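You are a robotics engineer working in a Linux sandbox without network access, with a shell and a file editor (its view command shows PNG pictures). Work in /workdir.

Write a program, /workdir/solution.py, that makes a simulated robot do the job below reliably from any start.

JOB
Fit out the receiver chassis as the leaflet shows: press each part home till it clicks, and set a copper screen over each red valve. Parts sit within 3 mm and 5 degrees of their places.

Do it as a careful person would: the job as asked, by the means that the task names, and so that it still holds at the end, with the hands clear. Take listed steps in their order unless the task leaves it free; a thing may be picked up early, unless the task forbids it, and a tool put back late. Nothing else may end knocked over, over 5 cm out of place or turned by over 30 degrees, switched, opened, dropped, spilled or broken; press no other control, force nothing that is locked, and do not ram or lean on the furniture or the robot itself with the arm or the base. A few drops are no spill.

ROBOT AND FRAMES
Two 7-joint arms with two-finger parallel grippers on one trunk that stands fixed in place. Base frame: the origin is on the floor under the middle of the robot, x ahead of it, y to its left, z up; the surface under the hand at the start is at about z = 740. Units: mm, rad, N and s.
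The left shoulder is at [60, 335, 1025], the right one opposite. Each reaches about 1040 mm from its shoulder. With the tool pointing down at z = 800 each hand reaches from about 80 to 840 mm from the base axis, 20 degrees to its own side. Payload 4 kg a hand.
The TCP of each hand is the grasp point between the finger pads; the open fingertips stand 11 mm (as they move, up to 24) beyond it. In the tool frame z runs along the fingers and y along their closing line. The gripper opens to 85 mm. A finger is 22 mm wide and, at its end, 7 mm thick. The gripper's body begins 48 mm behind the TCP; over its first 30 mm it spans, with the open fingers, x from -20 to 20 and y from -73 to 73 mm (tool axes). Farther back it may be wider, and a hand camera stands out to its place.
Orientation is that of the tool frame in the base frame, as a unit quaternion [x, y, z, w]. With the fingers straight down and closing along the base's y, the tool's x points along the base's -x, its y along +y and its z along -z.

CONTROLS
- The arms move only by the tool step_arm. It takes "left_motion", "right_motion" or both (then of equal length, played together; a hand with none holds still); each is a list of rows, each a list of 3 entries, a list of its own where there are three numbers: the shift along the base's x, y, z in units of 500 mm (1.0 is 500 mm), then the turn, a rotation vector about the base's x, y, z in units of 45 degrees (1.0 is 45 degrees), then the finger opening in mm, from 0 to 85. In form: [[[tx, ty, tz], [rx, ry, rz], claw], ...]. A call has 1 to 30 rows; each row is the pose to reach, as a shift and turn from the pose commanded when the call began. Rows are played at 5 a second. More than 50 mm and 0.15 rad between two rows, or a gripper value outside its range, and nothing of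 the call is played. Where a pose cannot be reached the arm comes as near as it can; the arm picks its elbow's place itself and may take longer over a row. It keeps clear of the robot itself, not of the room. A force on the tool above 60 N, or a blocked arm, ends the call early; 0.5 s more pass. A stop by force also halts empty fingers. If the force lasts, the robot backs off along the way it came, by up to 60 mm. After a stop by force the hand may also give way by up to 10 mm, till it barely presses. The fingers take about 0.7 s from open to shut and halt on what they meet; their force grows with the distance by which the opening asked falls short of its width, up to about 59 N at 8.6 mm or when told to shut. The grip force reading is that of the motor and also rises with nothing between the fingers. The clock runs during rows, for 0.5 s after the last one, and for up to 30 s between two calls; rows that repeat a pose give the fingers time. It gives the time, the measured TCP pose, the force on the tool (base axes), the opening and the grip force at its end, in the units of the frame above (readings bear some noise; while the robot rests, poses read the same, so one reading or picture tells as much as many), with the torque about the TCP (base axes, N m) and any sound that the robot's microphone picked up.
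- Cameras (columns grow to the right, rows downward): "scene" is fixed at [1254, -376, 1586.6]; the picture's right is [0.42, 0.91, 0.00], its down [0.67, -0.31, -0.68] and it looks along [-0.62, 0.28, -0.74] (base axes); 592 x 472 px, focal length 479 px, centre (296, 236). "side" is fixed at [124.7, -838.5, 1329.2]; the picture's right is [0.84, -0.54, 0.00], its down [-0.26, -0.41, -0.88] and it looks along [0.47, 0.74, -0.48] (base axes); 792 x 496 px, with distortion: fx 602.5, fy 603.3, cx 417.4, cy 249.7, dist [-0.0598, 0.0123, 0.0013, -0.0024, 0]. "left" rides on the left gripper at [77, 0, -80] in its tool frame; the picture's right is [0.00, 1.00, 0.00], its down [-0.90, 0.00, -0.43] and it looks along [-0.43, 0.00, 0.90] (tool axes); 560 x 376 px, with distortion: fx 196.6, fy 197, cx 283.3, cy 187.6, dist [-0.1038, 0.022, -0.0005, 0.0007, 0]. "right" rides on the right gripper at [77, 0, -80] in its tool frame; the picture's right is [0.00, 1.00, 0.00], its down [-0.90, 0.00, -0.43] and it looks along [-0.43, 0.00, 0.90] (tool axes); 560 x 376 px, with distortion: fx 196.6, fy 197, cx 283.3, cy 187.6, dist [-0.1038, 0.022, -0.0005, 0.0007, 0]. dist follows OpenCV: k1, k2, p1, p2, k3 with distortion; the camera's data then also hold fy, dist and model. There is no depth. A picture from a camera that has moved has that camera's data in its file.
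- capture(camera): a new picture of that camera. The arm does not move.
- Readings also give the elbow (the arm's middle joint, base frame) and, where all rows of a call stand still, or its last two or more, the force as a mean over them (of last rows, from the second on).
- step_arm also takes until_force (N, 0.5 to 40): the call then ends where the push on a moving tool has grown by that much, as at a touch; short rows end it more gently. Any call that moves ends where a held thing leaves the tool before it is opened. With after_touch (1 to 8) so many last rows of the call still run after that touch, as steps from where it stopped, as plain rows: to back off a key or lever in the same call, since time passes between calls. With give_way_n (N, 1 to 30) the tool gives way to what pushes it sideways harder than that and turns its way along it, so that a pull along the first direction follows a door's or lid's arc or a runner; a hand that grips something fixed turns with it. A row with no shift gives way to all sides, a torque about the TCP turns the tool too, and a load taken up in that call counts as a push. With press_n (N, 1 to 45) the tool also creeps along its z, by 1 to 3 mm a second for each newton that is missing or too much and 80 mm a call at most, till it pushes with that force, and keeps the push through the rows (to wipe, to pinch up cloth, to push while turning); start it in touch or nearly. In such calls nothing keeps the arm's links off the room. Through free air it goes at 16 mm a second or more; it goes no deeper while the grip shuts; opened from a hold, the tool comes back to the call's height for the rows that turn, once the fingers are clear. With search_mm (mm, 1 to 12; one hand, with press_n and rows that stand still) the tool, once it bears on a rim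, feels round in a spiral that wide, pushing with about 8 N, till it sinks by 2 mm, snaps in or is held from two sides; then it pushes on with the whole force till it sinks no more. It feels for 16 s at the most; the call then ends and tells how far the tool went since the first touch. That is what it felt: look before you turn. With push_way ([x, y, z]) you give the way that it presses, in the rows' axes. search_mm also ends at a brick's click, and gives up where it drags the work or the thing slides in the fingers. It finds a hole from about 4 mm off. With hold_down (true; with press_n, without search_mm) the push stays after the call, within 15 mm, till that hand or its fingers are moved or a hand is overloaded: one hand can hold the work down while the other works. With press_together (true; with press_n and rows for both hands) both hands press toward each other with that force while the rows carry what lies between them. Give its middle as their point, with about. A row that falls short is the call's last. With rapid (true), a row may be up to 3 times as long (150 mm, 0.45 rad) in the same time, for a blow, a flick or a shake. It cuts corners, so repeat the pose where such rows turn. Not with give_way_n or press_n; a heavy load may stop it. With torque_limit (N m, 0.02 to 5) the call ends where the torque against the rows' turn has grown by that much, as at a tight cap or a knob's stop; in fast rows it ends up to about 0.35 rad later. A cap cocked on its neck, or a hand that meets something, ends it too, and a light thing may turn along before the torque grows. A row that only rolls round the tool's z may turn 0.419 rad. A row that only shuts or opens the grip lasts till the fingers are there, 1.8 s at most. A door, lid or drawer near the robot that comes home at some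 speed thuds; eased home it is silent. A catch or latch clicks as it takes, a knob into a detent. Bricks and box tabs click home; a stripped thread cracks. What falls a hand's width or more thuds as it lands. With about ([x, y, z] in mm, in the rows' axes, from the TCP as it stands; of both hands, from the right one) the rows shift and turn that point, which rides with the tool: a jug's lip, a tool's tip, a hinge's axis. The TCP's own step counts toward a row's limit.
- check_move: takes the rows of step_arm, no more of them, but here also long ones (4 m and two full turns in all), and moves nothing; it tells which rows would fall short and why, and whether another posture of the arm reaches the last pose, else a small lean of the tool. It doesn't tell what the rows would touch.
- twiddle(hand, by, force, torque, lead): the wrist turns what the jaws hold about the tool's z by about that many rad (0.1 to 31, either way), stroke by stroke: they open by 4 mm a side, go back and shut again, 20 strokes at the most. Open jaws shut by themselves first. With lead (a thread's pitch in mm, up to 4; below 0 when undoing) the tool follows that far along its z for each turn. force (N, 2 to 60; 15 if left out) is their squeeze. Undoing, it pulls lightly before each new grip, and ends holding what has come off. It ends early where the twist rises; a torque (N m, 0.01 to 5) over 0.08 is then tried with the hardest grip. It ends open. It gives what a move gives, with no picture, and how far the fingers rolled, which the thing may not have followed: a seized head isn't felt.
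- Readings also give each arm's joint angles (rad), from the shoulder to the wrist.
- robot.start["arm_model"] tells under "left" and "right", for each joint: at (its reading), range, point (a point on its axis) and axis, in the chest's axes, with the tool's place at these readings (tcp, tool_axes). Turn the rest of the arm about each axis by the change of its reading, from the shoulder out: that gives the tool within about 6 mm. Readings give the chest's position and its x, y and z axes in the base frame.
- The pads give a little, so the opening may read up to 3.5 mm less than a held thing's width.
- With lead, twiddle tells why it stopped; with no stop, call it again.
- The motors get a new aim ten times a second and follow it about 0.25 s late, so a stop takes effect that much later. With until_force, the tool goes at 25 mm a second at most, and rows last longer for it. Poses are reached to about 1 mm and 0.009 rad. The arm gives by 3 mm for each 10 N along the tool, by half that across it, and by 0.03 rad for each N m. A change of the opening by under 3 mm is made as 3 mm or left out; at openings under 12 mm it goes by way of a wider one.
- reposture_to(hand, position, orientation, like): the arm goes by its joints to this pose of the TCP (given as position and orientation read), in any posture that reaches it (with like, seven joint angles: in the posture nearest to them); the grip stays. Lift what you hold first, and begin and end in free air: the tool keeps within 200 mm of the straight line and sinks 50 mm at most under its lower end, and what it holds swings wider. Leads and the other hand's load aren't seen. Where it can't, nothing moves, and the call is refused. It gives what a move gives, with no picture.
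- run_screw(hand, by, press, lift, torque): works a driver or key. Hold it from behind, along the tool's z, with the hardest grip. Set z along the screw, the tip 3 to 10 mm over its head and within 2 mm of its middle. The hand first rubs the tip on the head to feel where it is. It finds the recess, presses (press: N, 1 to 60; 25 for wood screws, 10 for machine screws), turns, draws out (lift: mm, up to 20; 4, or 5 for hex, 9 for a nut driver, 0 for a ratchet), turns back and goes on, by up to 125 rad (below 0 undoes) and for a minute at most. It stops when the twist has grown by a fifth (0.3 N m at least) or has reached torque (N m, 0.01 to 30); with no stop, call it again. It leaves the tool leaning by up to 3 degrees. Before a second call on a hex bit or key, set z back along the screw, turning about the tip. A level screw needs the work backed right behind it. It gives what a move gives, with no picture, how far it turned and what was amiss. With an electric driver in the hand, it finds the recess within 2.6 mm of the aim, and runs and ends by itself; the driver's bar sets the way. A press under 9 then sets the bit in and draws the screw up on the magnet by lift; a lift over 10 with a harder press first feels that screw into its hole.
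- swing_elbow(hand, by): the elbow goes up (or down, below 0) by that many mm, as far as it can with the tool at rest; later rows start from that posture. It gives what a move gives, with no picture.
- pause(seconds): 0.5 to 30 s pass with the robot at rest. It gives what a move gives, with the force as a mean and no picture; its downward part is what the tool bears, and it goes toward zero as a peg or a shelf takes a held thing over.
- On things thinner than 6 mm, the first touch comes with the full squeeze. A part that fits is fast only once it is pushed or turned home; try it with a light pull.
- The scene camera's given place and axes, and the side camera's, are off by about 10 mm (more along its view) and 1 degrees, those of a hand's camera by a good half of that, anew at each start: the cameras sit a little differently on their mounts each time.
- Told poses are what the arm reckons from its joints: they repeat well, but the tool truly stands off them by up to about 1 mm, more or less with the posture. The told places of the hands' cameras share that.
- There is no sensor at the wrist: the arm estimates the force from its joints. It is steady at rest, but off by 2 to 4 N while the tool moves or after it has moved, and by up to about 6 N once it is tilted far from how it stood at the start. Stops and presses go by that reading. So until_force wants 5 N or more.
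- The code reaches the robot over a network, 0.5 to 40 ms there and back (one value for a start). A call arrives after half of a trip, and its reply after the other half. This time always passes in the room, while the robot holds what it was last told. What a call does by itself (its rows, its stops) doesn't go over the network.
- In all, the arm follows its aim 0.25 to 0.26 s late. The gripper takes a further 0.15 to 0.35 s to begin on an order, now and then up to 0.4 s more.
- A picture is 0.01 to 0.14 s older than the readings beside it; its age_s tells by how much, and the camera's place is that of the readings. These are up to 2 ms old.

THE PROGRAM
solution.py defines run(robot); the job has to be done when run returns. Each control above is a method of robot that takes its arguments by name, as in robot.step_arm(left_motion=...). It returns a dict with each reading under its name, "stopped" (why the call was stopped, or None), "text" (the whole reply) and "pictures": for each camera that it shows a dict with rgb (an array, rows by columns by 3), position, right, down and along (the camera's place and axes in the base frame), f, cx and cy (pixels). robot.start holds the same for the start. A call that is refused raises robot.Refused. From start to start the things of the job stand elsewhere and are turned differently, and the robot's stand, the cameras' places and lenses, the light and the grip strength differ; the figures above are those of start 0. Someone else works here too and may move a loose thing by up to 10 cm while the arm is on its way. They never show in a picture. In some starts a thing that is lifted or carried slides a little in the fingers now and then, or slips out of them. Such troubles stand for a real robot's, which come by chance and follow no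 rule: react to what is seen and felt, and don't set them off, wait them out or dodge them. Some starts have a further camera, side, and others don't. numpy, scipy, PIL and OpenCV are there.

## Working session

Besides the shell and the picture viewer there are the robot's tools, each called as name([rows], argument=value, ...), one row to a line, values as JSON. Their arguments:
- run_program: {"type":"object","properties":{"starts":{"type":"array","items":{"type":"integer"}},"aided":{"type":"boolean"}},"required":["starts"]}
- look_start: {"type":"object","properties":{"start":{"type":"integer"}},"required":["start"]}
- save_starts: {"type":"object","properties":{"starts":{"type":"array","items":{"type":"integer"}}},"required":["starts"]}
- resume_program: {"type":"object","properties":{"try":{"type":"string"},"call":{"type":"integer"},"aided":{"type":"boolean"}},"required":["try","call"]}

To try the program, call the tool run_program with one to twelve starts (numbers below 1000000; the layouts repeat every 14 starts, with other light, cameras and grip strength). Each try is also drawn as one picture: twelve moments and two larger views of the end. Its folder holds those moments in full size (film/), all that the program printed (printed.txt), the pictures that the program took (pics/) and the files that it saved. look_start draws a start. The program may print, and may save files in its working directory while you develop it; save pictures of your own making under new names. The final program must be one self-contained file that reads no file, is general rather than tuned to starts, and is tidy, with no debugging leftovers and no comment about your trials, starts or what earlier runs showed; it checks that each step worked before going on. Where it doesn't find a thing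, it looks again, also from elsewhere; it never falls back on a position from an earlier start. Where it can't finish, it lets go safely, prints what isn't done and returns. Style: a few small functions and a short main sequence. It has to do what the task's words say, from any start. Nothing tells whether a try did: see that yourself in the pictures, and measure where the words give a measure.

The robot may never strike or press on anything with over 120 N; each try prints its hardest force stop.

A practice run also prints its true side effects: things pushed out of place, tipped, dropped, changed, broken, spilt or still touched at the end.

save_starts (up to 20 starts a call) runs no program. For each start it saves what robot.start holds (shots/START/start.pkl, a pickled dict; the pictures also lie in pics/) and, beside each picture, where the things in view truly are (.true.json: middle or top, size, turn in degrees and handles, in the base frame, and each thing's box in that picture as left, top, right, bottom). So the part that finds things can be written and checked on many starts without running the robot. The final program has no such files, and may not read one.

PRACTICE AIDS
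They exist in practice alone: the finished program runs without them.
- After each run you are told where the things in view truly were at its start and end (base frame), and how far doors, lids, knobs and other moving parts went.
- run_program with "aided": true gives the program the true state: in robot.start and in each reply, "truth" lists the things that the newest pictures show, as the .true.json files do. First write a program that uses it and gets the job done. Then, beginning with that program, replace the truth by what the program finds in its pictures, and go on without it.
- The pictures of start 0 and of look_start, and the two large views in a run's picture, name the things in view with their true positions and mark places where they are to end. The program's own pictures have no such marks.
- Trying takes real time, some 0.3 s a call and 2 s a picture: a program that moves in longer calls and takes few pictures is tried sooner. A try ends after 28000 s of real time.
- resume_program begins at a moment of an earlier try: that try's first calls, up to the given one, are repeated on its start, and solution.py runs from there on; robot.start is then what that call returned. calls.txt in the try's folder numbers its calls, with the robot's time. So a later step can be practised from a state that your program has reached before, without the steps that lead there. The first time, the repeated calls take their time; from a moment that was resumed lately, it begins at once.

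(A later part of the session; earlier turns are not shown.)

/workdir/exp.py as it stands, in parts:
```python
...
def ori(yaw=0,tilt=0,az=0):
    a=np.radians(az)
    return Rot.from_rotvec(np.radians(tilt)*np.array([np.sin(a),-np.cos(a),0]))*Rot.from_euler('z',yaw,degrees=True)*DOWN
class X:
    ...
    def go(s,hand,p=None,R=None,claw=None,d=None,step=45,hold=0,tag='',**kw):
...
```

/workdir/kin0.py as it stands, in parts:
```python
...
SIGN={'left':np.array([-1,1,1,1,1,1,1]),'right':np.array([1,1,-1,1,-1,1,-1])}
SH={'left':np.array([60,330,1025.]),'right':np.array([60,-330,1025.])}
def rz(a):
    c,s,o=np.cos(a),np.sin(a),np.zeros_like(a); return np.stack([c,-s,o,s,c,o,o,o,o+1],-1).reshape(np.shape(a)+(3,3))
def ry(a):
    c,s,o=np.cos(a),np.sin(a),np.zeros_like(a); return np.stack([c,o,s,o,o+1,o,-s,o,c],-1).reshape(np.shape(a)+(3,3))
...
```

```bash
cd /workdir; ls; cat kin0.py; cat exp.py; cat solution.py; cat cam0.py
```

```text
__pycache__
cam0.py
exp.py
fit0.py
fit1.py
kin0.py
m1.py
m2.py
m3.py
meas0.py
pics
runs
shots
solution.py
start0
tmp
view.py
import numpy as np
from scipy.spatial.transform import Rotation as Rot
UPPER,FORE,WRIST=420.8,314.4,309.5
SIGN={'left':np.array([-1,1,1,1,1,1,1]),'right':np.array([1,1,-1,1,-1,1,-1])}
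SH={'left':np.array([60,330,1025.]),'right':np.array([60,-330,1025.])}
def rz(a):
    c,s,o=np.cos(a),np.sin(a),np.zeros_like(a); return np.stack([c,-s,o,s,c,o,o,o,o+1],-1).reshape(np.shape(a)+(3,3))
def ry(a):
    c,s,o=np.cos(a),np.sin(a),np.zeros_like(a); return np.stack([c,o,s,o,o+1,o,-s,o,c],-1).reshape(np.shape(a)+(3,3))
def fk(h,q,off=(11.8,12.8)):
    a=np.asarray(q)*SIGN[h]
    A=rz(a[...,0])@ry(a[...,1]); B=A@rz(a[...,2])@ry(a[...,3]); C=B@rz(a[...,4])@ry(a[...,5])@rz(a[...,6])
    e=SH[h]+A@[0,off[0],UPPER]; w=e+B@[0,off[1],FORE]
    return w+C[...,2]*WRIST,C,e,w
if __name__=='__main__':
    import pickle
    np.set_printoptions(suppress=True,precision=3)
    L=pickle.load(open('runs/004_start0/log.pkl','rb'))
    for r in L[::3]:
        for h in('left','right'):
            s=r['st']; p,C,e,w=fk(h,s[h+'_joint angles'])
            print(h,p-s[h+'_position'],Rot.from_matrix(C.T@Rot.from_quat(s[h+'_orientation']).as_matrix()).as_rotvec(),e-s[h+'_elbow'])
import numpy as np, pickle, time, os, sys
from scipy.spatial.transform import Rotation as Rot
np.set_printoptions(suppress=True,precision=2,linewidth=200)
DOWN = Rot.from_quat([0,1,0,0])
def ori(yaw=0,tilt=0,az=0):
    a=np.radians(az)
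    return Rot.from_rotvec(np.radians(tilt)*np.array([np.sin(a),-np.cos(a),0]))*Rot.from_euler('z',yaw,degrees=True)*DOWN
class X:
    def __init__(s,robot):
        s.robot=robot; s.st=dict(robot.start); s.log=[]
        s.cmd={h:s.meas(h) for h in('left','right')}; s.claw={'left':85,'right':85}
    def meas(s,h): return np.array(s.st[h+'_position']),Rot.from_quat(s.st[h+'_orientation'])
    def go(s,hand,p=None,R=None,claw=None,d=None,step=45,hold=0,tag='',**kw):
        p0,R0=s.cmd[hand]
        if p is None: p=p0+(np.array(d) if d is not None else 0)
        if R is None: R=R0
        if claw is None: claw=s.claw[hand]
        s.claw[hand]=claw
        d=np.array(p)-p0; w=(R*R0.inv()).as_rotvec()
        n=int(max(np.linalg.norm(d)/step,np.linalg.norm(w)/0.14)-1e-6)+1
        rows=[[list(d*(i+1)/n/500),list(w*(i+1)/n/(np.pi/4)),claw] for i in range(n)]
        rows+=[rows[-1]]*hold
        r=s.robot.step_arm(**{hand+'_motion':rows},**kw)
        s.st=r
        s.cmd[hand]=(np.array(p,float),R)
        if r['stopped'] or 'press_n' in kw: s.cmd[hand]=s.meas(hand)
        extra={k:v for k,v in r.items() if not k.startswith(('left_','right_','chest','time_s','text','truth','pictures','left joints','right joints','stopped'))}
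        print(tag,hand,np.round(p,1),'->',r[hand+'_position'],'dR',np.round((s.meas(hand)[1]*R.inv()).as_rotvec()*1000),'F',r[hand+'_wrist_force'],'T',r[hand+'_wrist_torque'],'w',r[hand+'_grip_width'],r[hand+'_finger_force'],r['stopped'],r['time_s'],extra)
        return r
    def snap(s,cam,tag='',near=None):
        r=s.robot.capture(camera=cam)
        s.log.append(dict(tag=tag,hand=cam,pic=r['pictures'][cam],truth=r.get('truth'),st={k:v for k,v in s.st.items() if k not in('truth','pictures')}))
        if near and r.get('truth'): print('   truth',[(t['centre'],t['yaw'],t['tilt']) for t in r['truth'] if near in t['name']])
    def save(s): pickle.dump(s.log,open('log.pkl','wb'))
import sys; sys.path.insert(0,'/workdir')
from exp import *
def run(robot):
    x=X(robot); go=x.go
    O=np.array([642,-50.3,0])
    go('right',[420,-330,1050])
    go('left',[480,60,800],claw=0,hold=3)
    go('left',[480,60,770]); go('left',[480,60,750],step=2,until_force=5,tag='table')
    go('left',[480,60,850]); go('left',[608,60,850]); go('left',[608,60,815]); go('left',[608,60,795],step=2,until_force=5,tag='chassis')
    go('left',[608,60,900],claw=50)
    # red valve, top grasp
    go('left',[627,200,900],ori(90)); go('left',[627,200,828],hold=1); go('left',claw=0); x.snap('left','held','red')
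    go('left',[627,200,900],hold=1); x.snap('left','held','red'); x.snap('side','held','red')
    t=O+[0,90,0]
    go('left',t+[0,0,900]); go('left',t+[0,0,878],hold=2); x.snap('left','held','red')
    for i in range(17):
        r=go('left',d=[0,0,-1.5],tag='in')
        if r['left_wrist_force'][2]>45 : break
    x.snap('side','held','red')
    go('left',d=[0,0,5]); go('left',claw=45); go('left',d=[0,0,60],claw=60); x.snap('side','held','red')
    # large knob with offset
    go('left',[797,44,900],ori(0,25,-20),claw=60); go('left',[797,44,790]); go('left',[797-9,44+3,767.5],hold=1); go('left',claw=0); x.snap('left','held','large')
    go('left',d=[0,0,150],hold=1); x.snap('left','held','large'); x.snap('side','held','large')
    t=O+[-67,78,0]+[-9,3,0]
    go('left',t+[0,0,917]); 
    for off in (6,4,3,2,1):
        go('left',t+[0,off,832],hold=1); x.snap('left','held','large')
        r=go('left',t+[0,off,805],step=2,until_force=8,tag=f'off{off}')
        x.snap('side','held','large')
        if r['left_position'][2]<820: break
    for i in range(17):
        r=go('left',d=[0,0,-1.5],tag='in')
        if r['left_wrist_force'][2]>45 : break
    x.snap('side','held','large')
    go('left',d=[0,0,5]); go('left',claw=55); go('left',d=[0,0,60],claw=60); x.snap('side','held','large')
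    x.save()
import numpy as np, cv2
from scipy.spatial.transform import Rotation as Rot
class View:
    def __init__(s,pic,corr=np.zeros(6)):
        s.pic=pic; s.rgb=pic['rgb']
        R=np.array([pic['right'],pic['down'],pic['along']]).T
        s.R0=Rot.from_matrix(R).as_matrix(); s.p0=np.array(pic['position'],float)
        s.f=np.array([pic['f'],pic.get('fy',pic['f'])]); s.c=np.array([pic['cx'],pic['cy']]); s.d=np.array(pic.get('dist',np.zeros(5)))
        s.set(corr)
    def set(s,corr):
        s.p=s.p0+s.R0@corr[:3]; s.R=s.R0@Rot.from_rotvec(corr[3:6]).as_matrix()
    def proj(s,P):
        q=(np.asarray(P,float)-s.p)@s.R
        z=np.maximum(q[...,2],1e-3); x=q[...,0]/z; y=q[...,1]/z
        r2=x*x+y*y; k1,k2,p1,p2,k3=s.d
        g=1+r2*(k1+r2*(k2+r2*k3))
        return np.stack([x*g+2*p1*x*y+p2*(r2+2*x*x), y*g+p1*(r2+2*y*y)+2*p2*x*y],-1)*s.f+s.c
    def ray(s,uv):
        K=np.array([[s.f[0],0,s.c[0]],[0,s.f[1],s.c[1]],[0,0,1]])
        n=cv2.undistortPointsIter(np.asarray(uv,float).reshape(-1,1,2),K,s.d,None,None,(3,30,1e-9)).reshape(-1,2)
        return np.c_[n,np.ones(len(n))]@s.R.T
    def hit(s,uv,z):
        d=s.ray(uv); return s.p+d*((z-s.p[2])/d[:,2])[:,None]
    def ortho(s,x0,x1,y0,y1,z,res):
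        X,Y=np.meshgrid(np.arange(x1,x0,-res),np.arange(y1,y0,-res),indexing='ij')
        uv=s.proj(np.stack([X,Y,np.full_like(X,z,dtype=float)],-1)).astype(np.float32)
        return cv2.remap(s.rgb,uv[...,0],uv[...,1],cv2.INTER_CUBIC)
```

View /workdir/start0/pics/000_scene.png

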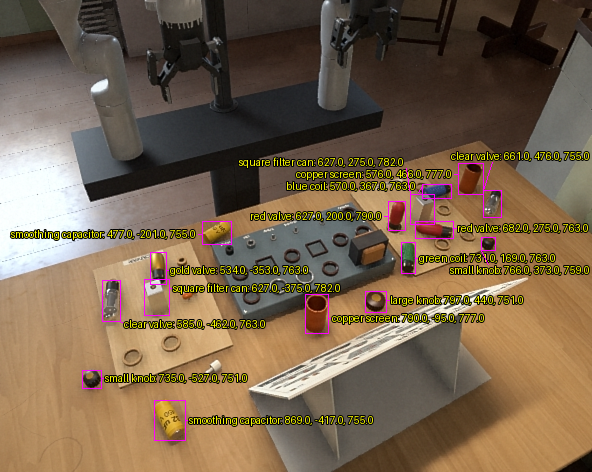

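View /workdir/start0/pics/000_right.png

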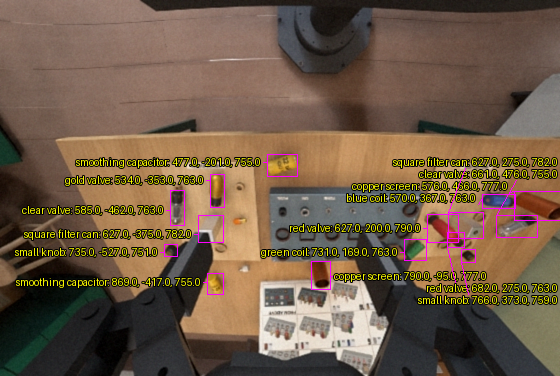

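```bash
cd /workdir; cat > kin1.py <<'E'
from kin0 import *
import pickle
from scipy.optimize import least_squares
np.set_printoptions(suppress=True,precision=2)
L=pickle.load(open('runs/004_start0/log.pkl','rb'))+pickle.load(open('runs/005_start0/log.pkl','rb'))
def fk2(h,q,p):
    a=np.asarray(q)*SIGN[h]
    R1=rz(a[0]); A=R1@ry(a[1]); R3=A@rz(a[2]); B=R3@ry(a[3]); R5=B@rz(a[4]); C=R5@ry(a[5])@rz(a[6])
    e=SH[h]+p[7:10]+R1@[0,p[0],0]+A@[0,p[1],p[4]]+R3@[0,p[2],0]; w=e+B@[0,p[3],p[5]]
    return w+C[:,2]*p[6],e
for h in('left','right'):
    f=lambda p:np.concatenate([fk2(h,r['st'][h+'_joint angles'],p)[0]-r['st'][h+'_position'] for r in L]+[1e-2*(p-p0)])
    p0=np.array([0,0,0,0,420.8,314.4,309.5,0,0,0])
    s=least_squares(f,p0); print(h,s.x,np.abs(s.fun).max())
S=pickle.load(open('shots/0/start.pkl','rb'))
import json
print(S['arm_model']['left']); print(S.keys())
E
python kin1.py
```

```text
left [  5.9    5.92  -6.28  -6.29 420.88 314.52 309.03  -0.39  -0.24  -0.64] 1.3596564589690843
right [ -5.92  -5.92   6.35   6.35 420.26 314.22 309.31   0.47   0.67   0.15] 1.0298854594450404
{'at': [-0.07383, 0.2515, -0.61994, 1.46625, 0.14556, 1.46887, 2.5953], 'range': [[-3.05433, 3.05433], [-2.19911, 2.19911], [-3.05433, 3.05433], [0.03491, 2.53073], [-3.05433, 3.05433], [-2.04204, 2.04204], [-3.05433, 3.05433]], 'point': [[60.0, 330.0, -128.4], [59.6, 335.4, 0.0], [111.4, 345.6, 203.8], [160.4, 344.0, 408.4], [334.5, 230.9, 388.4], [424.4, 176.0, 377.8], [424.5, 175.7, 210.3]], 'axis': [[0.0, 0.0, -1.0], [-0.0738, 0.9973, 0.0], [0.2483, 0.0184, 0.9685], [0.5011, 0.8532, -0.1446], [0.8504, -0.5165, -0.1004], [0.5191, 0.8547, -0.0003], [0.001, -0.001, -1.0]], 'slides': [False, False, False, False, False, False, False], 'tcp': [424.7, 175.6, 68.3], 'tool_axes': [[-1.0, -0.0006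, -0.001], [-0.0006, 1.0, -0.001], [0.001, -0.001, -1.0]]}
dict_keys(['stopped', 'text', 'time_s', 'left_position', 'left_orientation', 'left_wrist_force', 'left_wrist_torque', 'left_grip_width', 'left_finger_force', 'left_joint angles', 'left_elbow', 'right_position', 'right_orientation', 'right_wrist_force', 'right_wrist_torque', 'right_grip_width', 'right_finger_force', 'right_joint angles', 'right_elbow', 'chest position', 'chest axes', 'pictures', 'arm_model'])
```

```bash
cd /workdir; cat > kin.py <<'E'
import numpy as np
UPPER, FORE, WRIST = 420.6, 314.4, 309.3
SIDE = {'left': 1, 'right': -1}
SIGN = {'left': np.array([-1, 1, 1, 1, 1, 1, 1]), 'right': np.array([1, 1, -1, 1, -1, 1, -1])}
Q_LO = np.array([-3.054, -2.2, -3.054, 0.035, -3.054, -2.04, -3.054])
Q_HI = np.array([3.054, 2.2, 3.054, 2.53, 3.054, 2.04, 3.054])
FLIP = np.diag([-1., -1., 1.])

def rot_z(a):
    a = np.asarray(a, float)
    c, s, o = np.cos(a), np.sin(a), np.zeros_like(a)
    return np.stack([c, -s, o, s, c, o, o, o, o + 1], -1).reshape(a.shape + (3, 3))

def rot_y(a):
    a = np.asarray(a, float)
    c, s, o = np.cos(a), np.sin(a), np.zeros_like(a)
    return np.stack([c, o, s, o, o + 1, o, -s, o, c], -1).reshape(a.shape + (3, 3))

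def shoulder(hand):
    return np.array([60., 330. * SIDE[hand], 1025.])

def forward(hand, q):
    a = np.asarray(q) * SIGN[hand]
    upper = rot_z(a[..., 0]) @ rot_y(a[..., 1])
    fore = upper @ rot_z(a[..., 2]) @ rot_y(a[..., 3])
    tool = fore @ rot_z(a[..., 4]) @ rot_y(a[..., 5]) @ rot_z(a[..., 6]) @ FLIP
    elbow = shoulder(hand) + upper @ [0, 11.8 * SIDE[hand], UPPER]
    wrist = elbow + fore @ [0, -12.7 * SIDE[hand], FORE]
    return wrist + tool[..., 2] * WRIST, tool, elbow, wrist

def wrap(a):
    return (a + np.pi) % (2 * np.pi) - np.pi

def inverse(hand, p, R, swivel):
    """Joint angles (shoulder branch, wrist branch, 7) for tool poses; swivel 0 has the elbow highest."""
    side = SIDE[hand]
    v = p - R[..., 2] * WRIST - shoulder(hand)
    d = np.linalg.norm(v, axis=-1)
    cos4 = (d * d - UPPER ** 2 - FORE ** 2) / (2 * UPPER * FORE)
    a4 = np.arccos(np.clip(cos4, -1, 1))
    u = v / d[..., None]
    up = [0, 0, 1.] - u * u[..., 2:]
    up /= np.linalg.norm(up, axis=-1, keepdims=True) + 1e-9
    sw = np.asarray(swivel)[..., None]
    out = up * np.cos(sw) + np.cross(up, u) * np.sin(sw) * side
    b = np.arctan2(FORE * np.sin(a4), UPPER + FORE * np.cos(a4))[..., None]
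    z, x = u * np.cos(b) + out * np.sin(b), u * np.sin(b) - out * np.cos(b)
    M = np.stack([x, np.cross(z, x), z], -1)
    N = np.swapaxes(M @ rot_y(a4), -1, -2) @ R @ FLIP
    def zyz(M):
        a = np.stack([np.arctan2(M[..., 1, 2], M[..., 0, 2]), np.arccos(np.clip(M[..., 2, 2], -1, 1)),
                      np.arctan2(M[..., 2, 1], -M[..., 2, 0])], -1)
        return np.stack([a, wrap(a * [1, -1, 1] + [np.pi, 0, np.pi])], -2)
    s, w = zyz(M), zyz(N)
    q = np.empty(s.shape[:-2] + (2, 2, 7))
    q[..., :3], q[..., 3], q[..., 4:] = s[..., :, None, :], np.broadcast_to(a4, s.shape[:-2])[..., None, None], w[..., None, :, :]
    return q.reshape(s.shape[:-2] + (4, 7)) * SIGN[hand]

def swivel_of(hand, q):
    _, _, e, w = forward(hand, q)
    v = w - shoulder(hand); u = v / np.linalg.norm(v)
    up = np.array([0, 0, 1.]) - u * u[2]; up /= np.linalg.norm(up)
    e = e - shoulder(hand)
    return np.arctan2(e @ np.cross(up, u) * SIDE[hand], e @ up)
if __name__ == '__main__':
    import pickle
    from scipy.spatial.transform import Rotation as Rot
    np.set_printoptions(suppress=True, precision=2, linewidth=200)
    L = pickle.load(open('runs/004_start0/log.pkl', 'rb'))+pickle.load(open('runs/005_start0/log.pkl', 'rb'))
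    for r in L:
        h = r['hand']
        if h not in SIDE: continue
        s = r['st']; q = np.array(s[h + '_joint angles']); p, C, e, w = forward(h, q)
        sw = swivel_of(h, q)
        Q = inverse(h, p, C, sw)
        print(h, p - s[h + '_position'], q, round(sw, 2), np.abs(wrap(Q - q)).max(1).min().round(3), p.round())
E
python kin.py
```

```text
right [-0.22 -0.68  0.02] [ 0.13  0.99 -0.9   0.92  0.71  1.49  2.33] 0.83 0.081 [620. -61. 930.]
right [ 0.22 -0.27  0.54] [ 0.16  0.99 -0.75  1.01  0.63  1.33  1.57] 0.69 0.077 [620. -60. 881.]
right [ 0.18 -0.57  0.25] [ 0.22  0.96 -0.58  1.    0.48  1.3   0.86] 0.54 0.081 [620. -60. 880.]
right [-0.05 -1.1   0.22] [ 0.27  0.93 -0.43  1.01  0.35  1.27  0.14] 0.42 0.084 [620. -61. 880.]
right [ 0.02 -0.26  0.41] [ 0.35  0.9  -0.24  1.01  0.2   1.25 -0.56] 0.27 0.086 [620. -60. 881.]
right [-0.57 -0.41  0.09] [ 0.21  0.95 -0.59  1.01  0.49  1.3   0.85] 0.55 0.081 [620. -60. 880.]
right [-0.28 -0.23  0.16] [ 0.19  0.76 -0.65  1.64  1.21  0.77  1.65] 0.48 0.068 [620. -60. 881.]
right [0.03 0.3  0.74] [ 0.1   0.99 -0.84  1.25  1.06  1.02  2.04] 0.74 0.066 [680. -60. 860.]
right [-0.29 -0.2  -0.07] [-0.05  1.02 -1.07  1.34  0.89  0.77  2.1 ] 0.92 0.061 [639.  40. 900.]
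right [-0.18 -0.72 -0.43] [ 0.18  1.3  -0.96  0.44  0.72  1.88  2.57] 1.05 0.129 [ 620. -101.  859.]
right [0.18 0.25 0.51] [-0.3   1.18 -1.    1.05  0.75  1.63  2.61] 0.96 0.066 [ 580. -290.  830.]
right [0.28 0.05 0.22] [-0.42  1.14 -1.03  1.09  0.77  1.66  2.68] 0.97 0.065 [ 570. -350.  851.]
right [ 0.12 -1.07  0.89] [-0.44  1.26 -0.95  0.73  0.85  1.78  3.  ] 0.97 0.086 [ 620. -461.  830.]
right [ 0.43 -1.17 -0.28] [-0.22  1.15 -1.04  1.24  0.72  1.51  2.38] 0.97 0.059 [ 530. -201.  820.]
right [ 0.33 -0.57  0.29] [-0.12  1.32 -0.97  0.53  0.93  1.51  2.84] 1.04 0.11 [ 760. -291.  810.]
right [0.22 0.39 0.07] [-0.36  1.06 -0.86  1.43  1.27  0.74  2.2 ] 0.77 0.058 [ 740. -289.  800.]
right [-0.33 -0.7   0.3 ] [-0.79  1.06 -0.95  1.5   1.18  0.69  2.61] 0.84 0.057 [ 700. -491.  810.]
left [0.45 0.63 0.2 ] [ 0.2   0.93 -0.67  0.92  0.53  1.43  2.42] 0.62 0.086 [620.  61. 930.]
left [0.43 1.08 0.37] [ 0.24  0.94 -0.5   1.01  0.41  1.28  1.68] 0.47 0.083 [620.  61. 881.]
left [ 0.16  0.52 -0.25] [ 0.31  0.91 -0.33  1.01  0.27  1.26  0.97] 0.33 0.085 [620.  61. 880.]
left [-0.46  0.02 -0.15] [ 0.38  0.89 -0.15  1.01  0.12  1.25  0.27] 0.19 0.087 [619.  60. 880.]
left [-0.12  0.07  0.16] [ 0.46  0.88  0.03  1.02 -0.02  1.24 -0.43] 0.05 0.087 [620.  60. 880.]
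left [-0.3   0.32 -0.16] [ 0.31  0.91 -0.32  1.01  0.27  1.26  0.97] 0.33 0.085 [620.  60. 879.]
left [0.36 0.41 0.32] [ 0.35  0.69 -0.37  1.65  1.01  0.63  1.76] 0.29 0.072 [620.  60. 881.]
left [ 0.11 -0.13  1.03] [ 0.17  0.9  -0.64  1.23  0.84  0.96  2.16] 0.56 0.072 [680.  60. 881.]
left [ 0.19 -0.04  0.99] [ 0.    0.94 -0.89  1.35  0.67  0.68  2.23] 0.75 0.065 [640. -39. 902.]
left [0.23 0.03 0.48] [ 0.21  1.26 -0.79  0.4   0.56  1.9   2.62] 0.9 0.152 [620. 101. 880.]
left [-0.06 -0.16 -0.29] [-0.19  1.1  -0.83  0.87  0.58  1.72  2.72] 0.8 0.081 [600. 275. 880.]
left [ 0.02  0.68 -0.13] [-0.3   1.19 -0.78  0.81  0.65  1.69  2.89] 0.79 0.084 [620. 371. 830.]
left [-0.37  0.49  0.09] [-0.47  1.12 -0.83  0.82  0.74  1.43  3.03] 0.82 0.084 [700. 471. 861.]
left [ 0.17 -0.36  1.22] [ 0.08  1.24 -0.74  0.48  0.73  1.46  2.74] 0.83 0.13 [770. 179. 851.]
left [-0.61 -0.49  0.66] [-0.17  2.11 -3.06  1.82  1.54  1.94  3.06] 3.1 0.04 [498. 123. 986.]
left [0.29 0.34 0.37] [-0.17  2.11 -3.06  1.82  1.54  1.94  3.06] 3.1 0.04 [499. 124. 986.]
left [0.19 0.24 0.37] [-0.17  2.11 -3.06  1.82  1.54  1.94  3.06] 3.1 0.04 [499. 124. 986.]
left [0.29 0.24 0.37] [-0.17  2.11 -3.06  1.82  1.54  1.94  3.06] 3.1 0.04 [499. 124. 986.]
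left [ 0.02  1.21 -0.36] [ 0.14  0.86 -0.17  1.28  0.15  1.02  1.25] 0.19 0.074 [627. 201. 828.]
left [-0.5   0.63 -0.42] [ 0.13  0.78 -0.18  1.19  0.14  1.19  1.26] 0.2 0.083 [626. 201. 900.]
left [0.65 0.2  0.92] [ 0.4   0.97 -0.17  0.85  0.15  1.32  1.04] 0.23 0.096 [642.  40. 879.]
left [-0.21  0.99 -0.66] [ 0.22  1.17 -0.44  0.85  0.52  0.81  2.53] 0.48 0.1 [791.  45. 789.]
left [0.3  0.4  0.92] [ 0.21  1.   -0.47  0.82  0.5   0.96  2.55] 0.48 0.095 [788.  47. 919.]
left [-0.11  0.22  0.46] [ 0.45  0.67 -0.18  1.8   0.71  0.32  1.94] 0.16 0.104 [565.  37. 833.]
left [ 0.45 -0.3   1.27] [ 0.45  0.68 -0.18  1.79  0.71  0.32  1.93] 0.16 0.102 [566.  34. 833.]
left [ 0.02  0.58 -0.26] [ 0.45  0.68 -0.19  1.79  0.72  0.33  1.92] 0.16 0.101 [565.  35. 832.]
left [0.72 0.34 0.27] [ 0.45  0.68 -0.19  1.79  0.72  0.33  1.92] 0.17 0.1 [566.  33. 832.]
left [0.43 0.02 0.79] [ 0.45  0.68 -0.19  1.78  0.73  0.33  1.92] 0.17 0.1 [567.  32. 833.]
```

```bash
cd /workdir; cat > solution.py <<'E'
import sys; sys.path.insert(0,'/workdir')
from exp import *
from kin import *
def run(robot):
    x=X(robot); go=x.go
    print('wall',time.time()%10000, os.getpid())
    def rep(h,p,R,sw,br=0):
        p=np.array(p,float)
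        Q=inverse(h,p,R.as_matrix(),sw); q=Q[br]
        t=x.st['time_s']; w=time.time()
        try:
            r=robot.reposture_to(hand=h,position=list(p),orientation=list(R.as_quat()),like=list(q))
        except robot.Refused as e:
            print('refused',e,q); return
        q0=np.array(x.st[h+'_joint angles'])
        x.st=r; x.cmd[h]=(p,R)
        q1=np.array(r[h+'_joint angles'])
        print('rep',h,q,'->',q1,'sw',sw,round(swivel_of(h,q1),2),'dq',np.abs(q1-q0).max().round(2),'t',round(r['time_s']-t,2),'wall',round(time.time()-w,1),r[h+'_position'],r['stopped'],r[h+'_wrist_force'])
        if not hasattr(x,'said'): x.said=1; print(r['text'])
    def sw(h): print('    swivel',round(swivel_of(h,np.array(x.st[h+'_joint angles'])),2),x.st[h+'_joint angles'])
    rep('right',[450,-450,1050],ori(0),0.5)
    rep('left',[600,200,980],ori(90),0.0)
    go('left',d=[0,0,-60]); sw('left'); go('left',d=[0,0,60]); sw('left')
    rep('left',[600,200,980],ori(-90),0.0)
    go('left',d=[0,0,-60]); sw('left'); go('left',d=[0,0,60]); sw('left')
    rep('left',[600,200,980],ori(-60),-0.5)
    go('left',d=[0,0,-60]); sw('left'); go('left',d=[0,0,60]); sw('left')
    rep('left',[600,0,980],ori(0,60,0),0.3)
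    go('left',d=[0,0,-60]); sw('left'); go('left',d=[0,0,60]); sw('left')
    rep('left',[600,0,980],ori(0,60,0),0.3,1)
    go('left',d=[0,0,-60]); sw('left'); go('left',d=[0,0,60]); sw('left')
    rep('left',[600,0,980],ori(180,60,0),0.3,1)
    go('left',d=[0,0,-60]); sw('left'); go('left',d=[0,0,60]); sw('left')
    rep('left',[600,500,980],ori(90),1.0)
    go('left',d=[0,0,-60]); sw('left'); go('left',d=[0,0,60]); sw('left')
    print('wall',time.time()%10000)
E
```

```text
(no output)
```

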